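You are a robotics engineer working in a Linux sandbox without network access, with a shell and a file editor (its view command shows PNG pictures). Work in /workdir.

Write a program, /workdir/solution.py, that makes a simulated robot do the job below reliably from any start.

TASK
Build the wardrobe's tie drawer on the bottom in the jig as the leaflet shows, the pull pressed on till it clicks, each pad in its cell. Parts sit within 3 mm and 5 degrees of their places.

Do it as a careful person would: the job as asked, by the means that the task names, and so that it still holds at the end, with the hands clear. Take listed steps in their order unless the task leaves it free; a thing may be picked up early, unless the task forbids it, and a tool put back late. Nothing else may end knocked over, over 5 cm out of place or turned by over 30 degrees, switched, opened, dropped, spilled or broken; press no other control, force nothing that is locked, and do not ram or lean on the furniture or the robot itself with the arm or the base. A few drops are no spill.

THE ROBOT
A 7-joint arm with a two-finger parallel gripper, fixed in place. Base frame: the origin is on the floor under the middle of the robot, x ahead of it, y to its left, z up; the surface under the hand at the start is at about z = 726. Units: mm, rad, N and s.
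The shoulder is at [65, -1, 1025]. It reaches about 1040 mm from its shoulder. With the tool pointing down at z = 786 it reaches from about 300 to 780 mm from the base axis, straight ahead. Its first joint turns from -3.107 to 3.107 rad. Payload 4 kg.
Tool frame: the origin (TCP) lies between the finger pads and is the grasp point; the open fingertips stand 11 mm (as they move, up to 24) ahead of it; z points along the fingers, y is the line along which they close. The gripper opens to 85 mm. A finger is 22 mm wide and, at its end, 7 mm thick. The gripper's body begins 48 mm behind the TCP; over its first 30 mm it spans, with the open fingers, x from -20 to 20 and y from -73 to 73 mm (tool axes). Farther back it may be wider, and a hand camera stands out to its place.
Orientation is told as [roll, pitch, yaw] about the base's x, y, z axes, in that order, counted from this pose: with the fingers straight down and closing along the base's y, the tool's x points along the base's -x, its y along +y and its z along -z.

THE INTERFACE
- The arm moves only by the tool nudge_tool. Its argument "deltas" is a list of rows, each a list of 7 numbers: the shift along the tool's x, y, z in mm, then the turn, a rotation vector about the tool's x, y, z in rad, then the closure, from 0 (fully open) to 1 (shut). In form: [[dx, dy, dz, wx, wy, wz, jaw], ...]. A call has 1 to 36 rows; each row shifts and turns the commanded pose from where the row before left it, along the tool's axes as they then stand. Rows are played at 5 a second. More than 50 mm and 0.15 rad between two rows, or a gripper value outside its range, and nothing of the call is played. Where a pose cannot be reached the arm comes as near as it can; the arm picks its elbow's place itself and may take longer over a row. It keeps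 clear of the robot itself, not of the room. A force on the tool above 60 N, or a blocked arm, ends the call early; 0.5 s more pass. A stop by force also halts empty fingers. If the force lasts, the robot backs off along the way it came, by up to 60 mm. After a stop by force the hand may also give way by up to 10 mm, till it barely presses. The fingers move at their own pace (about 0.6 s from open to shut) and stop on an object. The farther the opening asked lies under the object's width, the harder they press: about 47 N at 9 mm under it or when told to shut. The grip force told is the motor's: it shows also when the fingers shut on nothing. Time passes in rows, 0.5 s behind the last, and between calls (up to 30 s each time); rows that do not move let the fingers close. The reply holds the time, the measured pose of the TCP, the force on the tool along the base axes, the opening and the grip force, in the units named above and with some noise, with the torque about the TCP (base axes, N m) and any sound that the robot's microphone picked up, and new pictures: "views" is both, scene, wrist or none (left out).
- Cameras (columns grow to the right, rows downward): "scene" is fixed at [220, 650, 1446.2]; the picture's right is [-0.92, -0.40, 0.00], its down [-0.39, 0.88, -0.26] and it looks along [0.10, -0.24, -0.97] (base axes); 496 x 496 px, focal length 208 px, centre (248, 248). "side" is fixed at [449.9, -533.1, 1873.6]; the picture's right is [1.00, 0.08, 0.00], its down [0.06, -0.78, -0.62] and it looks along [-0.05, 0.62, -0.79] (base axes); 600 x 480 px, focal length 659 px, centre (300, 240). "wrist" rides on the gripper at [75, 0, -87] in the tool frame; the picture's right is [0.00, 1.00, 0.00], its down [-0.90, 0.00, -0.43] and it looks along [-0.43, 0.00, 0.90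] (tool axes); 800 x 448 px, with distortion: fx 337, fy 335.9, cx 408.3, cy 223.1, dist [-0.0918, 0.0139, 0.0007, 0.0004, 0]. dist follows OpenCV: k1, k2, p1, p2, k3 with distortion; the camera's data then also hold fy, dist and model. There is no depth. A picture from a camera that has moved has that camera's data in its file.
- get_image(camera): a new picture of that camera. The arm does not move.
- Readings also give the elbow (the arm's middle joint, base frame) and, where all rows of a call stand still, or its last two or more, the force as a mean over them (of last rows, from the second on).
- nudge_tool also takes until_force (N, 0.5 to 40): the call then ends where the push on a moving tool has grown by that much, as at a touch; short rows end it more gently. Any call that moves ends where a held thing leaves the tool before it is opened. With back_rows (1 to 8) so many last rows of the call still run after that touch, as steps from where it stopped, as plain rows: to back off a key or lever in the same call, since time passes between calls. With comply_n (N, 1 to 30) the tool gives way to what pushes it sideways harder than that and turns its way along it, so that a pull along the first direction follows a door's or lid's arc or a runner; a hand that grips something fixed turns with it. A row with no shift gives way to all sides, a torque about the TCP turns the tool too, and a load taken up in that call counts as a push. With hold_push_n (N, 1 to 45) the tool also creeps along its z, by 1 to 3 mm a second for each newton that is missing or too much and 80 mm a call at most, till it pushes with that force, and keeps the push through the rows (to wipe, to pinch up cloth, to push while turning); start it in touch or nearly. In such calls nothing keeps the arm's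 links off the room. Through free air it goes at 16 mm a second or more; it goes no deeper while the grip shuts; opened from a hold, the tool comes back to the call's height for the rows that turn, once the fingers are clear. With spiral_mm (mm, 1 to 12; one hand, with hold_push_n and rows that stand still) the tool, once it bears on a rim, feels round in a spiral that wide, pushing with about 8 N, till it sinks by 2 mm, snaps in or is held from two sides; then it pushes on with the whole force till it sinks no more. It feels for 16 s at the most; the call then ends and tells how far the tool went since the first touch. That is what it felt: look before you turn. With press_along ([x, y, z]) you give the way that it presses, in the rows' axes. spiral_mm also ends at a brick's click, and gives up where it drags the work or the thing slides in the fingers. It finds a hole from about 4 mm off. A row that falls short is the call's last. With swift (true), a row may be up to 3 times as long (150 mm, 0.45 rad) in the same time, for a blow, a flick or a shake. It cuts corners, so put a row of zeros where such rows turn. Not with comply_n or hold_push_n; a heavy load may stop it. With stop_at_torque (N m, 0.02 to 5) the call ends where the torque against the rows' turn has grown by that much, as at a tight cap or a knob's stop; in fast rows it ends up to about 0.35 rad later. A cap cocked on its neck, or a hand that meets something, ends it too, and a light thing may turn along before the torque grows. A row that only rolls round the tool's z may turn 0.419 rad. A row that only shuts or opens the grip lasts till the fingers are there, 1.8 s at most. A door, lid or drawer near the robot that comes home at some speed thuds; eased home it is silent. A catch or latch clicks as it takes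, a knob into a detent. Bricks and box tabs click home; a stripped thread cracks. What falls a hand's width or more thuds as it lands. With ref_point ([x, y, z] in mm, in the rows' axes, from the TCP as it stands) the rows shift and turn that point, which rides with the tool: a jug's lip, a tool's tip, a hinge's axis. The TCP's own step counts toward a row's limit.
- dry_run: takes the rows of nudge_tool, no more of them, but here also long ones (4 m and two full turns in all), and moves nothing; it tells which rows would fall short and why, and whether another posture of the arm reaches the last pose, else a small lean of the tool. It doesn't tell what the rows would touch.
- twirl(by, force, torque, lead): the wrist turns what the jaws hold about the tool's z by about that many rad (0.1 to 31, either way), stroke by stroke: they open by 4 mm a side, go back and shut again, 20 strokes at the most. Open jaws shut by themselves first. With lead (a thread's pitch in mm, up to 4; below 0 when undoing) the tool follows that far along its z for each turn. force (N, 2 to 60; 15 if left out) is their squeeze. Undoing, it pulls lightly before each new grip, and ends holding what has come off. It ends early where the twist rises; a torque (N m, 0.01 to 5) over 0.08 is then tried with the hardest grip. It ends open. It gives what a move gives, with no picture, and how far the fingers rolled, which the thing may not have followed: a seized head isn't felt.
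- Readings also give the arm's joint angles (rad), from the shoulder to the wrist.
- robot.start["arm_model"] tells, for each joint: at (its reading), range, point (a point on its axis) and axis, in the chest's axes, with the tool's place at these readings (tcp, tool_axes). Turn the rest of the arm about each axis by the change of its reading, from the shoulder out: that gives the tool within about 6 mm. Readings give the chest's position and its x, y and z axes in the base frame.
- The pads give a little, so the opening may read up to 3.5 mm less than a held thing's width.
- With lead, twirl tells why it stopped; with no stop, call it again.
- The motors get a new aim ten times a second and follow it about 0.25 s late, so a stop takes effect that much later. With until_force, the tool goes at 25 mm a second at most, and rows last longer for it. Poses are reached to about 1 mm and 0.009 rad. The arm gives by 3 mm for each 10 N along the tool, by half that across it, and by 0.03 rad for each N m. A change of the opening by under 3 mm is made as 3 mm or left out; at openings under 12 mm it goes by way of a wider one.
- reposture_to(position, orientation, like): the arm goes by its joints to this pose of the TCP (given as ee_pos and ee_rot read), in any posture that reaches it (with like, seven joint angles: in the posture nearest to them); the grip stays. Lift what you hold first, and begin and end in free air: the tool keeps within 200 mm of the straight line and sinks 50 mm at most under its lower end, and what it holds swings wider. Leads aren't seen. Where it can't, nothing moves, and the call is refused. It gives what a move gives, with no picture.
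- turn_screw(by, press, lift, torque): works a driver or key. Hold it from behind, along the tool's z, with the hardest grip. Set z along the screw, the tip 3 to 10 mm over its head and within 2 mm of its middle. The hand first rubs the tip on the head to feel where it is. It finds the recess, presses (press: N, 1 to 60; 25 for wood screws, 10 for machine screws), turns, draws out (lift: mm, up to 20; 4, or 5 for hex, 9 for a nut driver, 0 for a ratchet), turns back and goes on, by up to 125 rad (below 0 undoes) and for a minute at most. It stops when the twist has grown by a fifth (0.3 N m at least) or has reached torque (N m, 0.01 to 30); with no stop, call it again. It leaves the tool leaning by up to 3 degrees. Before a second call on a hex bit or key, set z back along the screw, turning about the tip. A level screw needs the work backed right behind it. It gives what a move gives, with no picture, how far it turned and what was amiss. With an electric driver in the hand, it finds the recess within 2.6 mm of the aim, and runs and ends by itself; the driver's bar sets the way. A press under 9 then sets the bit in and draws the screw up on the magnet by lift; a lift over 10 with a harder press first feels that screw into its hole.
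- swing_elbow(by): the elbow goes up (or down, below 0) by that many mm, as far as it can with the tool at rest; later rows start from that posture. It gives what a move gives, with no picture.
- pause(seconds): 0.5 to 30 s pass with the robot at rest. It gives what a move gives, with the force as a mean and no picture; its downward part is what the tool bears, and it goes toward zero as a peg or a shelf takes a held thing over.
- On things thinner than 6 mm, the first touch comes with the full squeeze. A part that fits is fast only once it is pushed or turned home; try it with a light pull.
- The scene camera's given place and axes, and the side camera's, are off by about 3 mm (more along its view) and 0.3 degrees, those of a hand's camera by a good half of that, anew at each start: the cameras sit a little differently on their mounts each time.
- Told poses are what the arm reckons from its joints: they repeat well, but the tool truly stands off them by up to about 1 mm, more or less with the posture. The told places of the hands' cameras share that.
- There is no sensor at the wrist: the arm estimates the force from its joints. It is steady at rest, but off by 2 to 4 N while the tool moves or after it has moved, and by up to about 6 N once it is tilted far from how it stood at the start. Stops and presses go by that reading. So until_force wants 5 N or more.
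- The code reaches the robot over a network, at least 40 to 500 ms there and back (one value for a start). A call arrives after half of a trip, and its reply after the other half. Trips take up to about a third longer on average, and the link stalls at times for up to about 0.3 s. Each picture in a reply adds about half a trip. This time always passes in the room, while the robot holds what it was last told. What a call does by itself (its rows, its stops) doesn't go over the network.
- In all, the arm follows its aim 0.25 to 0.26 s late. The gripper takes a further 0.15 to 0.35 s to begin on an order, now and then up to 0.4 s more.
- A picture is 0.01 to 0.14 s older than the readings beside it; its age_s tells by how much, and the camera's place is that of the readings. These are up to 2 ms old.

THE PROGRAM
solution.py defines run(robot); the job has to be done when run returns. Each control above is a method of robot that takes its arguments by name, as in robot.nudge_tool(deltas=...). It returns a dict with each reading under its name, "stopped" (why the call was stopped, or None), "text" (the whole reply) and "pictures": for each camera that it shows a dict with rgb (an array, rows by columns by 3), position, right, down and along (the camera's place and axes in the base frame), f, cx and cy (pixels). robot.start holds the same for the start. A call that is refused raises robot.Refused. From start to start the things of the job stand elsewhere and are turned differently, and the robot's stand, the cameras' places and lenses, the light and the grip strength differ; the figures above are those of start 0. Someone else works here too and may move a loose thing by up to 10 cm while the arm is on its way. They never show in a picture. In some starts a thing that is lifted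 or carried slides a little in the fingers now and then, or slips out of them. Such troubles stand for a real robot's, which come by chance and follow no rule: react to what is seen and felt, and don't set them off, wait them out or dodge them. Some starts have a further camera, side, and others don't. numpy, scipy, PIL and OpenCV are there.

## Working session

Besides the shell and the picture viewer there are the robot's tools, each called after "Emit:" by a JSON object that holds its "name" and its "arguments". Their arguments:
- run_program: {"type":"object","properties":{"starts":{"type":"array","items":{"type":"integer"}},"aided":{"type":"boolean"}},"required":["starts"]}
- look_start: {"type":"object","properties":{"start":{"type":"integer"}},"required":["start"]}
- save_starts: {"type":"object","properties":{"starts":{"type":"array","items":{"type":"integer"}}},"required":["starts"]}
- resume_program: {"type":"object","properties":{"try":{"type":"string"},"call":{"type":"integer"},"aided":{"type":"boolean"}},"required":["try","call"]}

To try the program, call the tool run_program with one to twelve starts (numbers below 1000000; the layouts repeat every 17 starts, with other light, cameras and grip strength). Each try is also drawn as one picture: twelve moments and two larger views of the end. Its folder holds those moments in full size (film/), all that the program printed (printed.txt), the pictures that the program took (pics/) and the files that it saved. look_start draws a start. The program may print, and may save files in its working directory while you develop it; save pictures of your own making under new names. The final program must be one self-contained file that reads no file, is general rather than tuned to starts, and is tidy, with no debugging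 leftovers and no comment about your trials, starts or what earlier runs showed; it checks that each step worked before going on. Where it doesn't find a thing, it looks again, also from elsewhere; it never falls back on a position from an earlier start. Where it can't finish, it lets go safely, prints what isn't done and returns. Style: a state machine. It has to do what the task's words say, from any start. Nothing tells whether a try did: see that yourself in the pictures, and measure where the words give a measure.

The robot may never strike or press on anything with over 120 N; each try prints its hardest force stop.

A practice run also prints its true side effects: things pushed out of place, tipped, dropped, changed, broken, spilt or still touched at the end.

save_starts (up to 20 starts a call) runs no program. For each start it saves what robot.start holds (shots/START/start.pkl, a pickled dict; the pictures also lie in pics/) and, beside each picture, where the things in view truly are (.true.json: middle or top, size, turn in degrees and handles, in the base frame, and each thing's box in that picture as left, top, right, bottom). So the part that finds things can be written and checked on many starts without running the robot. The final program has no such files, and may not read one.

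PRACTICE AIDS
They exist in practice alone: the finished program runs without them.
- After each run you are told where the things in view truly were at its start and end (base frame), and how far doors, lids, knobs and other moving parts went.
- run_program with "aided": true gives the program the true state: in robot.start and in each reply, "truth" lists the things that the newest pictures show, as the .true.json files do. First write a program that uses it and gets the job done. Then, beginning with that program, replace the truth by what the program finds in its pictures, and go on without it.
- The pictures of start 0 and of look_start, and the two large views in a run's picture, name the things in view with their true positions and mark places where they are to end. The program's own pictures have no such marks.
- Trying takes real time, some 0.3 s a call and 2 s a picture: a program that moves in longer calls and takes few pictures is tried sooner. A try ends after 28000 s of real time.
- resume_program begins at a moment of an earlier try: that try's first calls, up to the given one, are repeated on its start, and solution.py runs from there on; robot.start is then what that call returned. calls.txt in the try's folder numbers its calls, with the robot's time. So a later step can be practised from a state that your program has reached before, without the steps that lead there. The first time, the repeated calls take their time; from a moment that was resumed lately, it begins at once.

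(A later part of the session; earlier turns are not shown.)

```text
go [ 512.8 -295.   993.4] err [-0.34  0.   -0.31] [-0.002  -0.0004 -0.0019] F [0.8, -0.8, 1.5] op 85.2 None t 33.4
s3 [-0.44, 0.511, 0.307, 1.374, -0.257, 1.178, 0.787]

start 12: the program ran to its end; ended at 32 s after 11 calls; force stops 0; side effects: none; picture: runs/009_start12/film.png
truly, at the start (base frame, mm): drawer side middle [415.0, 260.0, 755.0], turned -90.0 degrees; drawer side middle [415.0, 310.0, 755.0], turned 90.0 degrees; beech drawer back middle [510.0, 447.0, 744.0], turned 5.0 degrees; walnut drawer front middle [415.0, 410.0, 765.0], turned -180.0 degrees; long divider middle [415.0, -140.0, 753.0], turned 0.0 degrees; long divider middle [415.0, -170.0, 753.0], turned 0.0 degrees; short divider middle [415.0, -200.0, 753.0], turned 0.0 degrees; short divider middle [415.0, -230.0, 753.0], turned 0.0 degrees; short divider middle [415.0, -260.0, 753.0], turned 0.0 degrees; watch cushion middle [274.0, -235.0, 737.0], turned -100.0 degrees; watch cushion middle [405.0, -350.0, 737.0], turned -83.0 degrees; watch cushion middle [507.0, -383.0, 737.0], turned 11.0 degrees; ring pad middle [681.0, -219.0, 735.0], turned -110.0 degrees; ring pad middle [584.0, 71.0, 735.0], turned -31.0 degrees; edge pull middle [563.0, 266.0, 725.0], turned 126.0 degrees; green wax tin middle [430.0, -510.0, 732.0], turned -90.0 degrees
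truly, at the end (base frame, mm): drawer side middle [415.0, 260.0, 755.0], turned -90.0 degrees; drawer side middle [415.0, 310.0, 755.0], turned 90.0 degrees; beech drawer back middle [510.0, 447.0, 744.0], turned 5.0 degrees; walnut drawer front middle [415.0, 410.0, 765.0], turned -180.0 degrees; long divider middle [415.0, -140.0, 753.0], turned 0.0 degrees; long divider middle [415.0, -170.0, 753.0], turned 0.0 degrees; short divider middle [415.0, -200.0, 753.0], turned 0.0 degrees; short divider middle [415.0, -230.0, 753.0], turned 0.0 degrees; short divider middle [415.0, -260.0, 753.0], turned 0.0 degrees; watch cushion middle [274.0, -235.0, 737.0], turned -100.0 degrees; watch cushion middle [405.0, -350.0, 737.0], turned -83.0 degrees; watch cushion middle [507.0, -383.0, 737.0], turned 11.0 degrees; ring pad middle [681.0, -219.0, 735.0], turned -110.0 degrees; ring pad middle [584.0, 71.0, 735.0], turned -31.0 degrees; edge pull middle [563.0, 266.0, 725.0], turned 126.0 degrees; green wax tin middle [430.0, -510.0, 732.0], turned -90.0 degrees
go [ 450.2 -305.1 1090. ] err [ 0.2  0.3 -0.2] [-0.002  0.    -0.   ] F [2.6, 1.3, -2.4] op 85.1 None t 1.0
repost [0.4  0.21 0.   1.48 0.   1.45 0.  ] [0.344, 0.213, -0.068, 1.477, 0.016, 1.454, -0.012] err [ 0.18 -0.37 -0.3 ] [-0.0018 -0.0008 -0.0004] 8.6
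go [ 428.4  155.8 1090. ] err [ 0.28 -0.57 -0.4 ] [-0.0018 -0.0008 -0.0004] F [2.7, 1.0, -0.7] op 85.1 None t 9.6
go [462.8 435.  993.4] err [-0.54  0.6  -0.41] [-0.002  -0.0024 -0.0007] F [2.0, 0.9, -0.4] op 85.1 None t 12.2
s0 [0.885, 0.653, 0.01, 1.107, 0.108, 1.293, -0.902]
go [462.8 235.  993.4] err [-0.24  0.1   0.09] [-0.002  -0.0024 -0.0007] F [1.3, 0.8, -0.7] op 85.1 None t 14.2
s1 [0.593, 0.337, 0.021, 1.632, 0.082, 1.056, -0.609]
go [415. 130. 873.] err [ 0.4 -0.2  0.5] [ 0.005  -0.003  -0.0002] F [1.3, 0.6, -0.7] op 85.1 None t 17.7
c0 [0.099, 0.422, -0.325, 1.986, 0.187, 0.756, 1.037]
go [470.  55. 873.] err [-0.3  0.2  0.1] [-0.     -0.002  -0.0016] F [0.5, 2.4, -0.6] op 85.1 None t 21.2
c1 [0.206, 0.461, 0.101, 1.883, -0.061, 0.799, -0.072]
go [398.1  55.  871.2] err [-0.55 -0.4   0.16] [-0.     -0.001  -0.0016] F [3.3, 0.2, -0.7] op 85.1 None t 22.9
c2 [0.524, 0.199, 0.33, 2.473, 0.161, 0.103, -0.37]
go [415. -20. 873.] err [ 0.6 -0.3  0.2] [-0.003  -0.002   0.0002] F [2.1, 0.1, -0.6] op 85.1 None t 26.5
c3 [0.461, 0.408, 0.684, 2.079, -0.365, 0.771, -1.122]
go [ 462.8 -145.   993.4] err [-0.14 -0.7  -0.11] [-0.004   0.0016  0.001 ] F [2.9, 1.5, -2.2] op 85.1 None t 29.9
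s2 [-0.061, 0.253, 0.408, 1.772, -0.183, 1.019, 0.541]
go [ 462.8 -345.   993.4] err [-0.04  0.   -0.51] [-0.004   0.0016  0.001 ] F [2.8, 0.3, -1.4] op 85.1 None t 32.0
s3 [-0.482, 0.511, 0.461, 1.401, -0.347, 1.203, 0.997]

start 14: the program ran to its end; ended at 33 s after 11 calls; force stops 0; side effects: none; picture: runs/009_start14/film.png
truly, at the start (base frame, mm): drawer side middle [286.0, 513.0, 755.0], turned -45.0 degrees; drawer side middle [251.0, 548.0, 755.0], turned 135.0 degrees; beech drawer back middle [216.0, 583.0, 759.0], turned -135.0 degrees; walnut drawer front middle [180.0, 619.0, 765.0], turned -135.0 degrees; long divider middle [569.0, 230.0, 753.0], turned 45.0 degrees; long divider middle [590.0, 209.0, 753.0], turned 45.0 degrees; short divider middle [612.0, 187.0, 753.0], turned 45.0 degrees; short divider middle [633.0, 166.0, 753.0], turned 45.0 degrees; short divider middle [654.0, 145.0, 753.0], turned 45.0 degrees; watch cushion middle [761.0, 144.0, 737.0], turned 1.0 degrees; watch cushion middle [610.0, -5.0, 737.0], turned 84.0 degrees; watch cushion middle [821.0, 370.0, 737.0], turned 173.0 degrees; ring pad middle [779.0, 22.0, 735.0], turned -75.0 degrees; ring pad middle [596.0, 443.0, 735.0], turned 90.0 degrees; edge pull middle [372.0, 643.0, 725.0], turned -13.0 degrees; drawer bottom middle [431.0, 368.0, 736.0], turned -45.0 degrees
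truly, at the end (base frame, mm): drawer side middle [286.0, 513.0, 755.0], turned -45.0 degrees; drawer side middle [251.0, 548.0, 755.0], turned 135.0 degrees; beech drawer back middle [216.0, 583.0, 759.0], turned -135.0 degrees; walnut drawer front middle [180.0, 619.0, 765.0], turned -135.0 degrees; long divider middle [569.0, 230.0, 753.0], turned 45.0 degrees; long divider middle [590.0, 209.0, 753.0], turned 45.0 degrees; short divider middle [612.0, 187.0, 753.0], turned 45.0 degrees; short divider middle [633.0, 166.0, 753.0], turned 45.0 degrees; short divider middle [654.0, 145.0, 753.0], turned 45.0 degrees; watch cushion middle [761.0, 144.0, 737.0], turned 1.0 degrees; watch cushion middle [610.0, -5.0, 737.0], turned 84.0 degrees; watch cushion middle [821.0, 370.0, 737.0], turned 173.0 degrees; ring pad middle [779.0, 22.0, 735.0], turned -75.0 degrees; ring pad middle [596.0, 443.0, 735.0], turned 90.0 degrees; edge pull middle [372.0, 643.0, 725.0], turned -13.0 degrees; green wax tin middle [841.0, -21.0, 732.0], turned -45.0 degrees
go [ 223.8  438.8 1090. ] err [-0.8 -0.1  0.2] [0.002 0.    0.   ] F [1.7, 0.0, -0.8] op 85.1 None t 1.2
repost [0.4  0.21 0.   1.48 0.   1.45 0.  ] [0.401, 0.213, 0.005, 1.475, 0.002, 1.457, 0.002] err [ 0.08 -0.37  0.3 ] [-0.0034  0.0029 -0.0024] 7.5
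go [ 428.4  155.8 1090. ] err [ 0.08 -0.27  0.1 ] [-0.0034  0.0029 -0.0024] F [0.2, 0.4, 0.2] op 85.1 None t 8.6
go [196.2 670.4 993.4] err [-0.34 -0.51 -0.11] [-0.0026 -0.0003  0.0009] F [1.3, 1.1, 0.2] op 85.1 None t 12.3
s0 [1.353, 0.93, -0.201, 0.579, 0.25, 1.532, -0.675]
go [337.7 529.  993.4] err [-0.06 -0.29 -0.11] [-0.0026 -0.0003 -0.0001] F [0.4, -0.1, -1.2] op 85.1 None t 14.4
s1 [0.99, 0.649, -0.236, 1.136, 0.206, 1.248, -0.436]
go [378.1 420.9 873. ] err [ 0.42  0.28 -0.3 ] [ 0.0035 -0.0035  0.0014] F [-0.3, -0.1, 0.8] op 85.1 None t 17.9
c0 [0.581, 0.764, -0.606, 1.456, 0.468, 1.063, 1.075]
go [470.  406.8 873. ] err [0.29 0.32 0.2 ] [-0.0014 -0.0014  0.0002] F [-0.2, -0.9, 0.4] op 85.1 None t 21.5
c1 [0.679, 0.796, -0.199, 1.246, 0.159, 1.115, -0.103]
go [419.1 355.9 871.2] err [0.17 0.1  0.56] [0.002  0.0006 0.0009] F [1.7, -0.7, -0.5] op 85.1 None t 23.4
c2 [0.546, 0.492, -0.311, 1.976, 0.456, 0.335, -0.412]
go [484.1 314.9 873. ] err [0.55 0.15 0.1 ] [ 0.0014 -0.0042 -0.0002] F [-0.1, -1.5, 0.5] op 85.1 None t 26.9
c3 [0.674, 0.675, 0.065, 1.47, -0.047, 0.995, -1.382]
go [606.4 260.3 993.4] err [ 0.54 -0.29  0.09] [0.0017 0.0011 0.0015] F [0.8, 0.1, -0.8] op 85.1 None t 30.4
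s2 [0.255, 0.682, -0.332, 1.093, 0.175, 1.264, 0.244]
go [747.8 118.9 993.4] err [ 0.62  0.13 -0.31] [0.0017 0.0011 0.0015] F [0.6, -0.2, 0.2] op 85.1 None t 32.6
s3 [0.075, 1.012, -0.297, 0.419, 0.175, 1.611, 0.583]

start 15: the program ran to its end; ended at 35 s after 11 calls; force stops 0; side effects: none; picture: runs/009_start15/film.png
truly, at the start (base frame, mm): drawer side middle [180.0, 619.0, 755.0], turned -45.0 degrees; drawer side middle [145.0, 654.0, 755.0], turned 135.0 degrees; beech drawer back middle [110.0, 689.0, 759.0], turned -135.0 degrees; walnut drawer front middle [74.0, 725.0, 765.0], turned -135.0 degrees; long divider middle [463.0, 336.0, 753.0], turned 45.0 degrees; long divider middle [484.0, 315.0, 753.0], turned 45.0 degrees; short divider middle [506.0, 293.0, 753.0], turned 45.0 degrees; short divider middle [527.0, 272.0, 753.0], turned 45.0 degrees; short divider middle [548.0, 251.0, 753.0], turned 45.0 degrees; watch cushion middle [423.0, 170.0, 737.0], turned -9.0 degrees; watch cushion middle [680.0, 314.0, 737.0], turned -154.0 degrees; watch cushion middle [735.0, 507.0, 737.0], turned 43.0 degrees; ring pad middle [672.0, 205.0, 735.0], turned -78.0 degrees; ring pad middle [565.0, 477.0, 735.0], turned -67.0 degrees; edge pull middle [374.0, 677.0, 725.0], turned -47.0 degrees; drawer bottom middle [325.0, 474.0, 736.0], turned -45.0 degrees
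truly, at the end (base frame, mm): drawer side middle [180.0, 619.0, 755.0], turned -45.0 degrees; drawer side middle [145.0, 654.0, 755.0], turned 135.0 degrees; beech drawer back middle [110.0, 689.0, 759.0], turned -135.0 degrees; walnut drawer front middle [74.0, 725.0, 765.0], turned -135.0 degrees; long divider middle [463.0, 336.0, 753.0], turned 45.0 degrees; long divider middle [484.0, 315.0, 753.0], turned 45.0 degrees; short divider middle [506.0, 293.0, 753.0], turned 45.0 degrees; short divider middle [527.0, 272.0, 753.0], turned 45.0 degrees; short divider middle [548.0, 251.0, 753.0], turned 45.0 degrees; watch cushion middle [423.0, 170.0, 737.0], turned -9.0 degrees; watch cushion middle [680.0, 314.0, 737.0], turned -154.0 degrees; watch cushion middle [735.0, 507.0, 737.0], turned 43.0 degrees; ring pad middle [672.0, 205.0, 735.0], turned -78.0 degrees; ring pad middle [565.0, 477.0, 735.0], turned -67.0 degrees; edge pull middle [374.0, 677.0, 725.0], turned -47.0 degrees; green wax tin middle [735.0, 85.0, 732.0], turned -45.0 degrees
go [ 391.6  227.5 1090. ] err [-0.9 -0.5  0.1] [0.002 0.    0.   ] F [-0.4, 0.6, -0.6] op 85.2 None t 1.2
repost [ 0.4   0.21  0.    1.48 -0.    1.45  0.  ] [0.389, 0.208, -0.009, 1.482, 0.002, 1.449, 0.002] err [-0.02  0.03  0.1 ] [ 0.0012 -0.0028 -0.0004] 8.9
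go [ 428.4  155.8 1090. ] err [-0.02  0.03  0.  ] [ 0.0012 -0.0028  0.0016] F [-1.4, 1.6, -0.1] op 85.2 None t 9.9
go [ 90.2 776.4 993.4] err [ 39.16 -72.81  11.09] [-0.0031  0.0104 -0.0441] F [-0.7, 0.2, -0.5] op 85.2 None t 14.5
s0 [1.503, 1.148, -0.187, 0.061, 0.272, 1.836, -0.747]
go [231.7 635.  993.4] err [ 32.64 -79.49   9.79] [-0.0009  0.011  -0.0449] F [-1.7, 1.9, -0.8] op 85.2 None t 17.2
s1 [1.122, 0.641, -0.246, 1.119, 0.22, 1.288, -0.621]
go [272.1 526.9 873. ] err [ 26.12 -80.82   8.9 ] [-0.0025  0.0142 -0.0456] F [-0.5, 2.1, 0.0] op 85.2 None t 20.6
c0 [0.703, 0.721, -0.63, 1.515, 0.447, 1.063, 0.874]
go [364.  512.8 873. ] err [ 25.29 -85.78   8.4 ] [ 0.0002  0.0127 -0.0388] F [-1.6, -0.1, 0.6] op 85.2 None t 24.0
c1 [0.784, 0.71, -0.216, 1.395, 0.148, 1.061, -0.278]
go [313.1 461.9 871.2] err [ 23.47 -83.     8.86] [-0.0043  0.018  -0.0451] F [0.4, 1.3, -1.3] op 85.2 None t 25.8
c2 [0.827, 0.408, -0.215, 2.059, 0.503, 0.363, -0.714]
go [378.1 420.9 873. ] err [ 21.85 -85.65   8.  ] [-0.006   0.0164 -0.0421] F [-1.2, 0.7, -0.4] op 85.2 None t 29.2
c3 [0.815, 0.576, 0.068, 1.632, -0.054, 0.951, -1.553]
go [500.4 366.3 993.4] err [ 21.14 -90.89   6.49] [-0.0093  0.0155 -0.0433] F [-1.0, 0.4, -1.0] op 85.2 None t 32.6
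s2 [0.333, 0.515, -0.307, 1.354, 0.14, 1.175, 0.103]
go [641.8 224.9 993.4] err [ 14.82 -97.07   5.69] [-0.0057  0.0189 -0.0426] F [0.5, 0.8, -0.4] op 85.2 None t 34.6
s3 [0.045, 0.71, -0.279, 1.011, 0.119, 1.337, 0.471]

start 16: the program ran to its end; ended at 39 s after 11 calls; force stops 0; side effects: none; picture: runs/009_start16/film.png
truly, at the start (base frame, mm): drawer side middle [180.0, 619.0, 755.0], turned -45.0 degrees; drawer side middle [145.0, 654.0, 755.0], turned 135.0 degrees; beech drawer back middle [5.0, 786.0, 744.0], turned 72.0 degrees; walnut drawer front middle [74.0, 725.0, 765.0], turned -135.0 degrees; long divider middle [463.0, 336.0, 753.0], turned 45.0 degrees; long divider middle [484.0, 315.0, 753.0], turned 45.0 degrees; short divider middle [506.0, 293.0, 753.0], turned 45.0 degrees; short divider middle [527.0, 272.0, 753.0], turned 45.0 degrees; short divider middle [548.0, 251.0, 753.0], turned 45.0 degrees; watch cushion middle [685.0, 308.0, 737.0], turned -60.0 degrees; watch cushion middle [643.0, 221.0, 737.0], turned 124.0 degrees; watch cushion middle [643.0, 420.0, 737.0], turned -136.0 degrees; ring pad middle [576.0, 160.0, 735.0], turned -138.0 degrees; ring pad middle [313.0, 248.0, 735.0], turned 155.0 degrees; edge pull middle [393.0, 675.0, 725.0], turned -21.0 degrees; shelf pin pack middle [658.0, 0.0, 733.0], turned 41.0 degrees
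truly, at the end (base frame, mm): drawer side middle [180.0, 619.0, 755.0], turned -45.0 degrees; drawer side middle [145.0, 654.0, 755.0], turned 135.0 degrees; beech drawer back middle [5.0, 786.0, 744.0], turned 72.0 degrees; walnut drawer front middle [74.0, 725.0, 765.0], turned -135.0 degrees; long divider middle [463.0, 336.0, 753.0], turned 45.0 degrees; long divider middle [484.0, 315.0, 753.0], turned 45.0 degrees; short divider middle [506.0, 293.0, 753.0], turned 45.0 degrees; short divider middle [527.0, 272.0, 753.0], turned 45.0 degrees; short divider middle [548.0, 251.0, 753.0], turned 45.0 degrees; watch cushion middle [685.0, 308.0, 737.0], turned -60.0 degrees; watch cushion middle [643.0, 221.0, 737.0], turned 124.0 degrees; watch cushion middle [643.0, 420.0, 737.0], turned -136.0 degrees; ring pad middle [576.0, 160.0, 735.0], turned -138.0 degrees; ring pad middle [313.0, 248.0, 735.0], turned 155.0 degrees; edge pull middle [393.0, 675.0, 725.0], turned -21.0 degrees; green wax tin middle [735.0, 85.0, 732.0], turned -45.0 degrees
go [ 392.2  161.4 1090. ] err [-0.1 -0.2  0.5] [-0.    -0.002 -0.   ] F [0.6, 0.1, -1.0] op 85.1 None t 1.1
repost [0.4  0.21 0.   1.48 0.   1.45 0.  ] [0.354, 0.215, -0.054, 1.471, 0.01, 1.461, -0.005] err [-0.12  0.43  0.6 ] [0.0007 0.0035 0.0026] 9.4
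go [ 428.4  155.8 1090. ] err [-0.12  0.43  0.5 ] [0.0007 0.0035 0.0026] F [-1.6, -0.9, -0.7] op 85.1 None t 10.7
go [ 90.2 776.4 993.4] err [ 38.16 -72.81  10.79] [-0.003   0.016  -0.0426] F [0.4, -0.3, 0.5] op 85.1 None t 15.8
s0 [1.504, 1.155, -0.175, 0.042, 0.257, 1.847, -0.742]
go [231.7 635.  993.4] err [ 32.74 -79.39   9.99] [-0.003   0.016  -0.0426] F [-2.0, 0.2, -0.6] op 85.1 None t 19.0
s1 [1.126, 0.642, -0.237, 1.114, 0.209, 1.293, -0.613]
go [272.1 526.9 873. ] err [ 25.82 -80.82   9.3 ] [-0.0019  0.0092 -0.0436] F [0.0, 0.5, 1.0] op 85.1 None t 22.8
c0 [0.71, 0.717, -0.62, 1.517, 0.443, 1.058, 0.878]
go [364.  512.8 873. ] err [ 25.39 -84.98   8.5 ] [-0.004   0.0114 -0.0458] F [-1.1, -0.2, 0.8] op 85.1 None t 26.7
c1 [0.792, 0.71, -0.206, 1.388, 0.143, 1.066, -0.279]
go [313.1 461.9 871.2] err [ 23.07 -83.3    9.56] [-0.0042  0.0139 -0.0462] F [-0.1, 1.6, -0.5] op 85.1 None t 28.9
c2 [0.84, 0.405, -0.202, 2.061, 0.504, 0.361, -0.719]
go [378.1 420.9 873. ] err [ 21.45 -85.55   8.7 ] [-0.0025  0.0142 -0.0421] F [-0.8, -0.1, 1.1] op 85.1 None t 32.8
c3 [0.819, 0.572, 0.073, 1.635, -0.061, 0.948, -1.546]
go [500.4 366.3 993.4] err [ 21.24 -90.79   6.99] [-0.0052  0.0125 -0.0411] F [-1.5, 0.7, 1.6] op 85.1 None t 36.6
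s2 [0.333, 0.513, -0.302, 1.358, 0.131, 1.169, 0.112]
go [641.8 224.9 993.4] err [ 15.02 -96.67   4.99] [-0.0037  0.0139 -0.0409] F [-0.3, 0.0, 2.1] op 85.1 None t 39.0
s3 [0.047, 0.707, -0.272, 1.018, 0.112, 1.328, 0.475]
```

```bash
cd /workdir && ls && cat lib0.py && cat vis0.py && cat geo1.py
```

```text
an4.py
an5.py
an6.py
ex1.py
ex2.py
ex3.py
ex4.py
ex5.py
ex6.py
ex7.py
geo1.py
geo2.py
lib0.py
mont.py
pics
runs
shots
show.py
solution.py
start0
tmp
vis0.py
import numpy as np, cv2
from scipy.spatial.transform import Rotation as Rot
R0=np.diag([-1.,1,-1])
def Rz(a): return Rot.from_euler('z',a).as_matrix()
def Ry(a): return Rot.from_euler('y',a).as_matrix()
def Rx(a): return Rot.from_euler('x',a).as_matrix()
def pose(r): return np.array(r['ee_pos'],float), Rot.from_euler('xyz',r['ee_rot']).as_matrix()@R0
CAM=np.array([75.,0,-87])
class Arm:
    def __init__(s,robot):
        s.r=robot; s.last=robot.start; s.p,s.R=pose(robot.start); s.jaw=0.
    def rows(s,p0,R0_,p,R,jaw,step=45,ang=0.14):
        rv=Rot.from_matrix(R0_.T@R).as_rotvec()
        n=max(1,int(np.ceil(max(np.linalg.norm(p-p0)/step,np.linalg.norm(rv)/ang))))
        out=[];Rc=R0_
        for i in range(n):
            out.append([*(Rc.T@(p-p0)/n),*(rv/n),jaw]); Rc=Rc@Rot.from_rotvec(rv/n).as_matrix()
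        return [[float(v) for v in r] for r in out]
    def go(s,p,R=None,jaw=None,views='none',step=45,hold=0,**k):
        p=np.array(p,float); R=s.R if R is None else R
        if jaw is not None: s.jaw=jaw
        rows=s.rows(s.p,s.R,p,R,s.jaw,step)+[[0,0,0,0,0,0,s.jaw]]*hold
        while rows:
            a,rows=rows[:36],rows[36:]
            kk=dict(k)
            if views!='none' and not rows: kk['views']=views
            s.last=s.r.nudge_tool(deltas=a,**kk)
            if s.last['stopped']: break
        pm,Rm=pose(s.last)
        print('go',np.round(p,1),'err',np.round(pm-p,2),np.round(Rot.from_matrix(Rm@R.T).as_rotvec(),4),'F',s.last['wrist_force'],'op',s.last['opening'],s.last['stopped'],'t',s.last['clock'])
        if s.last['stopped']: s.p,s.R=pm,Rm
        else: s.p,s.R=p,R
        return s.last

class Kin:
    def __init__(s,start):
        m=start['arm_model']
        s.C=np.array(start['chest axes'],float).T; s.c=np.array(start['chest position'],float)
        s.q0=np.array(m['at']); s.lim=np.array(m['range']); s.pt=np.array(m['point']); s.ax=np.array(m['axis'])
        s.ax/=np.linalg.norm(s.ax,axis=1)[:,None]
        s.tcp=np.array(m['tcp']); s.TR=np.array(m['tool_axes']).T
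    def fk(s,q):
        R=np.eye(3);t=np.zeros(3);P=[];A=[]
        for i in range(7):
            P.append(R@s.pt[i]+t);A.append(R@s.ax[i])
            Ri=Rot.from_rotvec(s.ax[i]*(q[i]-s.q0[i])).as_matrix()
            t=R@(s.pt[i]-Ri@s.pt[i])+t; R=R@Ri
        p=R@s.tcp+t
        Jv=np.array([np.cross(a,p-o) for a,o in zip(A,P)]).T
        return s.C@p+s.c,s.C@R@s.TR,np.vstack([s.C@Jv/300,s.C@np.array(A).T])
    def ik(s,p,R):
        az=np.arctan2(p[1],p[0]-60)
        yaw=np.arctan2(-R[1,0],-R[0,0])
        q=np.array([az,0.6,0,1.5,0,1.0,(yaw-az)%(2*np.pi)-np.pi])
        free=[0,1,3,4,5,6]
        for it in range(40):
            pp,RR,J=s.fk(q)
            e=np.r_[(p-pp)/300,Rot.from_matrix(R@RR.T).as_rotvec()]
            if np.abs(e).max()<1e-4: break
            Jf=J[:,free]
            q[free]+=np.clip(np.linalg.solve(Jf.T@Jf+1e-4*np.eye(6),Jf.T@e),-.4,.4)
        q[6]=(q[6]+np.pi)%(2*np.pi)-np.pi
        return q,np.abs(e).max()
def rpy(R): return [float(v) for v in Rot.from_matrix(R@R0.T).as_euler('xyz')]
def repost(A,K,p,R):
    q,e=K.ik(p,R)
    A.last=A.r.reposture_to(position=[float(v) for v in p],orientation=rpy(R),like=[float(v) for v in q])
    A.p,A.R=np.array(p,float),R
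    pm,Rm=pose(A.last)
    print('repost',np.round(q,2),A.last['joint angles'],'err',np.round(pm-p,2),np.round(Rot.from_matrix(Rm@R.T).as_rotvec(),4),A.last['clock'])
import numpy as np, cv2, json, glob
from scipy.spatial.transform import Rotation as Rot
from scipy.ndimage import map_coordinates, gaussian_filter1d
from scipy.optimize import least_squares
def Rz(a): return Rot.from_euler('z',a).as_matrix()
class View:
    def __init__(s,pic):
        s.rgb=pic['rgb']; s.img=s.rgb.astype(np.float32)
        M=np.array([pic['right'],pic['down'],pic['along']],float).T
        u,_,vt=np.linalg.svd(M); s.R0=u@vt; s.p0=np.array(pic['position'],float)
        s.R,s.p=s.R0,s.p0
        s.fx=pic['f']; s.fy=pic.get('fy',pic['f']); s.cx=pic['cx']; s.cy=pic['cy']
        s.dist=np.array(pic.get('dist',np.zeros(5)),float)
    def mount(s,h):
        s.p=s.p0+s.R0@h[:3]; s.R=s.R0@Rot.from_rotvec(h[3:6]).as_matrix(); return s
    def project(s,P):
        c=(np.asarray(P,float)-s.p)@s.R
        z=np.maximum(c[...,2],1e-3); x=c[...,0]/z; y=c[...,1]/z
        k1,k2,p1,p2,k3=s.dist; r2=x*x+y*y; g=1+r2*(k1+r2*(k2+r2*k3))
        return np.stack([s.fx*(x*g+2*p1*x*y+p2*(r2+2*x*x))+s.cx,s.fy*(y*g+p1*(r2+2*y*y)+2*p2*x*y)+s.cy],-1)
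    def sample(s,uv):
        return np.stack([map_coordinates(s.img[...,k],[uv[...,1]+OFF,uv[...,0]+OFF],order=1,mode='nearest') for k in range(3)],-1)
OFF=-0.5
def load(f):
    d=json.load(open(f.replace('.png','.json'))); d['rgb']=cv2.imread(f)[:,:,::-1].copy(); return View(d)
def rect(v,o,ex,ey,w,h,res):
    X,Y=np.meshgrid(np.arange(-w/2,w/2,res),np.arange(h/2,-h/2,-res))
    uv=v.project(np.array(o)+X[...,None]*np.array(ex)+Y[...,None]*np.array(ey)).astype(np.float32)
    return cv2.remap(v.rgb,uv[...,0]+OFF,uv[...,1]+OFF,cv2.INTER_CUBIC)[:,:,::-1].copy()
def grid(im,w,h,res,ox=0,oy=0,st=5):
    for x in np.arange(np.ceil((ox-w/2)/st)*st,ox+w/2,st):
        u=int(round((x-ox+w/2)/res)); cv2.line(im,(u,0),(u,6),(0,255,0),1); cv2.putText(im,f'{x:.0f}',(u-10,18),0,0.35,(0,255,0),1)
        for y in np.arange(np.ceil((oy-h/2)/st)*st,oy+h/2,st):
            cv2.circle(im,(u,int(round((oy+h/2-y)/res))),1,(0,255,0),-1)
    for y in np.arange(np.ceil((oy-h/2)/st)*st,oy+h/2,st):
        cv2.putText(im,f'{y:.0f}',(0,int(round((oy+h/2-y)/res))+4),0,0.35,(0,255,0),1)
    return im
from vis0 import *
P='runs/004_start1/pics/'
J=Rz(-np.pi/2); c=np.array([415.,-45,0])
def W(p): return np.asarray(p)@J.T+c
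Vs=[load(P+f'{n:03d}_wrist.png') for n in (4,5,6,8,9,17,20,21,29,30,31,35,37,41,43,44,46,47)]
def occl(uv):
    u,v=uv[...,0]-408,uv[...,1]
    return ((v>268)&(np.abs(u)>105)&(np.abs(u)<150+(v-268)*2))|(uv[...,0]<8)|(uv[...,0]>792)|(v<8)|(v>440)
def model(g):
    fx,fy,hx,hy=g[:4]
    pts=[];nr=[]
    for s in(-1,1):
        for t in np.linspace(-.92,.92,25):
            pts+= [(s*fx,t*fy,741+g[4]),(t*fx,s*fy,741+g[4])]; nr+=[(s,0,0),(0,s,0)]
    for sx in(-1,1):
        for sy in(-1,1):
            for a in np.linspace(0,2*np.pi,12,endpoint=False):
                pts.append((sx*hx+g[5]*np.cos(a),sy*hy+g[5]*np.sin(a),741+g[4])); nr.append((np.cos(a),np.sin(a),0))
    return np.array(pts),np.array(nr,float)
x=np.r_[np.zeros(6),114,89,121,60,0,3.4,0,0,0]
def WW(p,x): return (np.asarray(p)@Rz(x[14]).T+[x[12],x[13],0])@J.T+c
for rng in (9,6,3,2,2):
    obs=[]
    pts,nr=model(x[6:])
    for v in Vs:
        v.mount(x); uv=v.project(WW(pts,x)); t=np.cross(nr,[0,0,1.])
        tt=v.project(WW(pts+t*.1,x))-uv; n=np.stack([tt[:,1],-tt[:,0]],1); n/=np.linalg.norm(n,axis=1)[:,None]
        n*=np.sign(((v.project(WW(pts+nr*.1,x))-uv)*n).sum(1))[:,None]
        s=np.arange(-rng-1,rng+1.01,.25)
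        pr=v.sample(uv[:,None]+s[None,:,None]*n[:,None]); pr=pr[...,0]*.7+pr[...,1]*.3
        g=gaussian_filter1d(pr,2.5,axis=1,order=1,mode='nearest')*4
        k=np.clip(g.argmax(1),1,len(s)-2); i=np.arange(len(k))
        a,b,cc=g[i,k-1],g[i,k],g[i,k+1]; d=s[k]+.25*np.clip(.5*(a-cc)/(a-2*b+cc-1e-9),-1,1)
        ok=(b>8)&~occl(uv)&(np.abs(d)<rng)
        if rng>5: ok[100:]=False
        obs.append((ok,uv+d[:,None]*n,n))
    def res(x,split=False):
        pts,_=model(x[6:]); r=[]
        for v,(ok,q,n) in zip(Vs,obs):
            r.append(((v.mount(x).project(WW(pts,x))-q)*n).sum(1)[ok])
        return r if split else np.concatenate(r+[(x[8:12]-[121,60,0,3.4])*.01])
    x=least_squares(res,x,loss='cauchy',f_scale=.5,x_scale=np.r_[1,1,1,.003,.003,.003,np.ones(8),.003]).x
    print(np.round(x,4))
print([ (len(r),round(float(np.median(np.abs(r))),2)) for r in res(x,True)])
np.save('tmp/h004.npy',x)
```

```bash
cd /workdir && cat ex7.py && cat mont.py && cat show.py && ls runs runs/009_start0 runs/009_start0/pics
```

```text
import pickle
def run(robot):
    A=Arm(robot);K=Kin(robot.start)
    T=robot.start['truth']
    ld=[t for t in T if t['name']=='long divider'][0]
    J=Rz(np.radians(ld['yaw']-90)); c=np.array([*ld['centre'][:2],0.])-J@[195,0,0]
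    log=[]
    def rec(tag):
        r=A.last; log.append((tag,{k:v for k,v in r.items() if k!='pictures'},r['pictures']['wrist']))
    A.go([A.p[0],A.p[1],1090])
    a=0.4
    repost(A,K,np.array([60+400*np.cos(a),400*np.sin(a),1090]),Rz(a+np.pi)@R0)
    A.go(A.p,views='wrist',hold=1); rec('first')
    def look(cam,az,tilt,tag):
        R=J@Rz(np.radians(az))@Ry(-np.radians(tilt))@R0
        A.go(c+J@np.array(cam,float)-R@CAM,R,views='wrist',hold=2); rec(tag)
        print(tag,A.last['joint angles'])
    look((-380,110,1090),-90,-8,'s0')
    look((-180,110,1090),-90,-8,'s1')
    look((-150,0,960),0,0,'c0')
    look((0,130,960),-90,0,'c1')
    look((0,20,980),-90,-22,'c2')
    look((150,0,960),-180,0,'c3')
    look((200,110,1090),-90,-8,'s2')
    look((400,110,1090),-90,-8,'s3')
    pickle.dump((J,c,log),open('log.pkl','wb'))
import sys,cv2,numpy as np
# mont.py out ncols rot scale files...
out,n,rot,sc=sys.argv[1],int(sys.argv[2]),int(sys.argv[3]),float(sys.argv[4])
L=[]
for f in sys.argv[5:]:
    im=cv2.imread(f)
    if rot: im=im[::-1,::-1].copy()
    im=cv2.resize(im,None,fx=sc,fy=sc,interpolation=cv2.INTER_CUBIC if sc>1 else cv2.INTER_AREA)
    cv2.putText(im,f.split('/')[-1][:-4],(5,15),0,0.5,(0,255,255),1)
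    L.append(im)
H=max(i.shape[0] for i in L);W=max(i.shape[1] for i in L)
L=[cv2.copyMakeBorder(i,0,H-i.shape[0],0,W-i.shape[1],0) for i in L]
L+=[np.zeros_like(L[0])]*((-len(L))%n)
cv2.imwrite(out,np.vstack([np.hstack(L[i:i+n]) for i in range(0,len(L),n)]))
import pickle,json,numpy as np
for s in range(17):
    d=pickle.load(open(f'shots/{s}/start.pkl','rb'))
    seen={}
    for c in d['pictures']:
        for t in json.load(open(f'shots/{s}/pics/000_{c}.true.json'))['things']:
            seen[(t['name'],tuple(t['centre']))]=t
    T=list(seen.values())
    ld=[t for t in T if t['name']=='long divider'][0]
    b=[t for t in T if t['name']=='drawer bottom']
    yaw=ld['yaw']-90
    a=np.radians(yaw); R=np.array([[np.cos(a),-np.sin(a)],[np.sin(a),np.cos(a)]])
    c=np.array(b[0]['centre'][:2]) if b else np.array(ld['centre'][:2])-R@[195,0]
    print('==',s,'jig',c.round(),yaw,'tcp',d['ee_pos'],'base in jig',(R.T@(-c)).round(), 'q',np.round(d['joint angles'],1))
    out=[]
    for t in T:
        p=R.T@(np.array(t['centre'][:2])-c)
        y=(t['yaw']-yaw+180)%360-180
        if 'divider' in t['name'] and abs(p[1])<1.5 and abs(y-90)<1 and s>0: continue
        out.append(f"{t['name'].split()[-1]}({p[0]:.0f},{p[1]:.0f},{t['centre'][2]:.0f};{y:.0f}{'' if not t['tilt'] else ' T'+str(t['tilt'])})")
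    print('   ',' '.join(out))
runs:
002_start4
003_start1
004_start1
005_start4
006_start4
007_start4
008_start4
009_start0
009_start12
009_start14
009_start15
009_start16
009_start2
009_start3
009_start5
009_start7
009_start9

runs/009_start0:
calls.txt
film
film.png
log.pkl
pics
printed.txt
solution.py

runs/009_start0/pics:
000_scene.json
000_scene.png
000_side.json
000_side.png
000_wrist.json
000_wrist.png
004_wrist.json
004_wrist.png
005_wrist.json
005_wrist.png
007_wrist.json
007_wrist.png
008_wrist.json
008_wrist.png
010_wrist.json
010_wrist.png
011_wrist.json
011_wrist.png
013_wrist.json
013_wrist.png
014_wrist.json
014_wrist.png
016_wrist.json
016_wrist.png
```

```bash
cd /workdir && python mont.py tmp/m.png 2 0 1 runs/009_start0/pics/00{4,5,7}_wrist.png runs/009_start0/pics/0{08,10,11,13,14,16}_wrist.png
```

```text
(no output)
```

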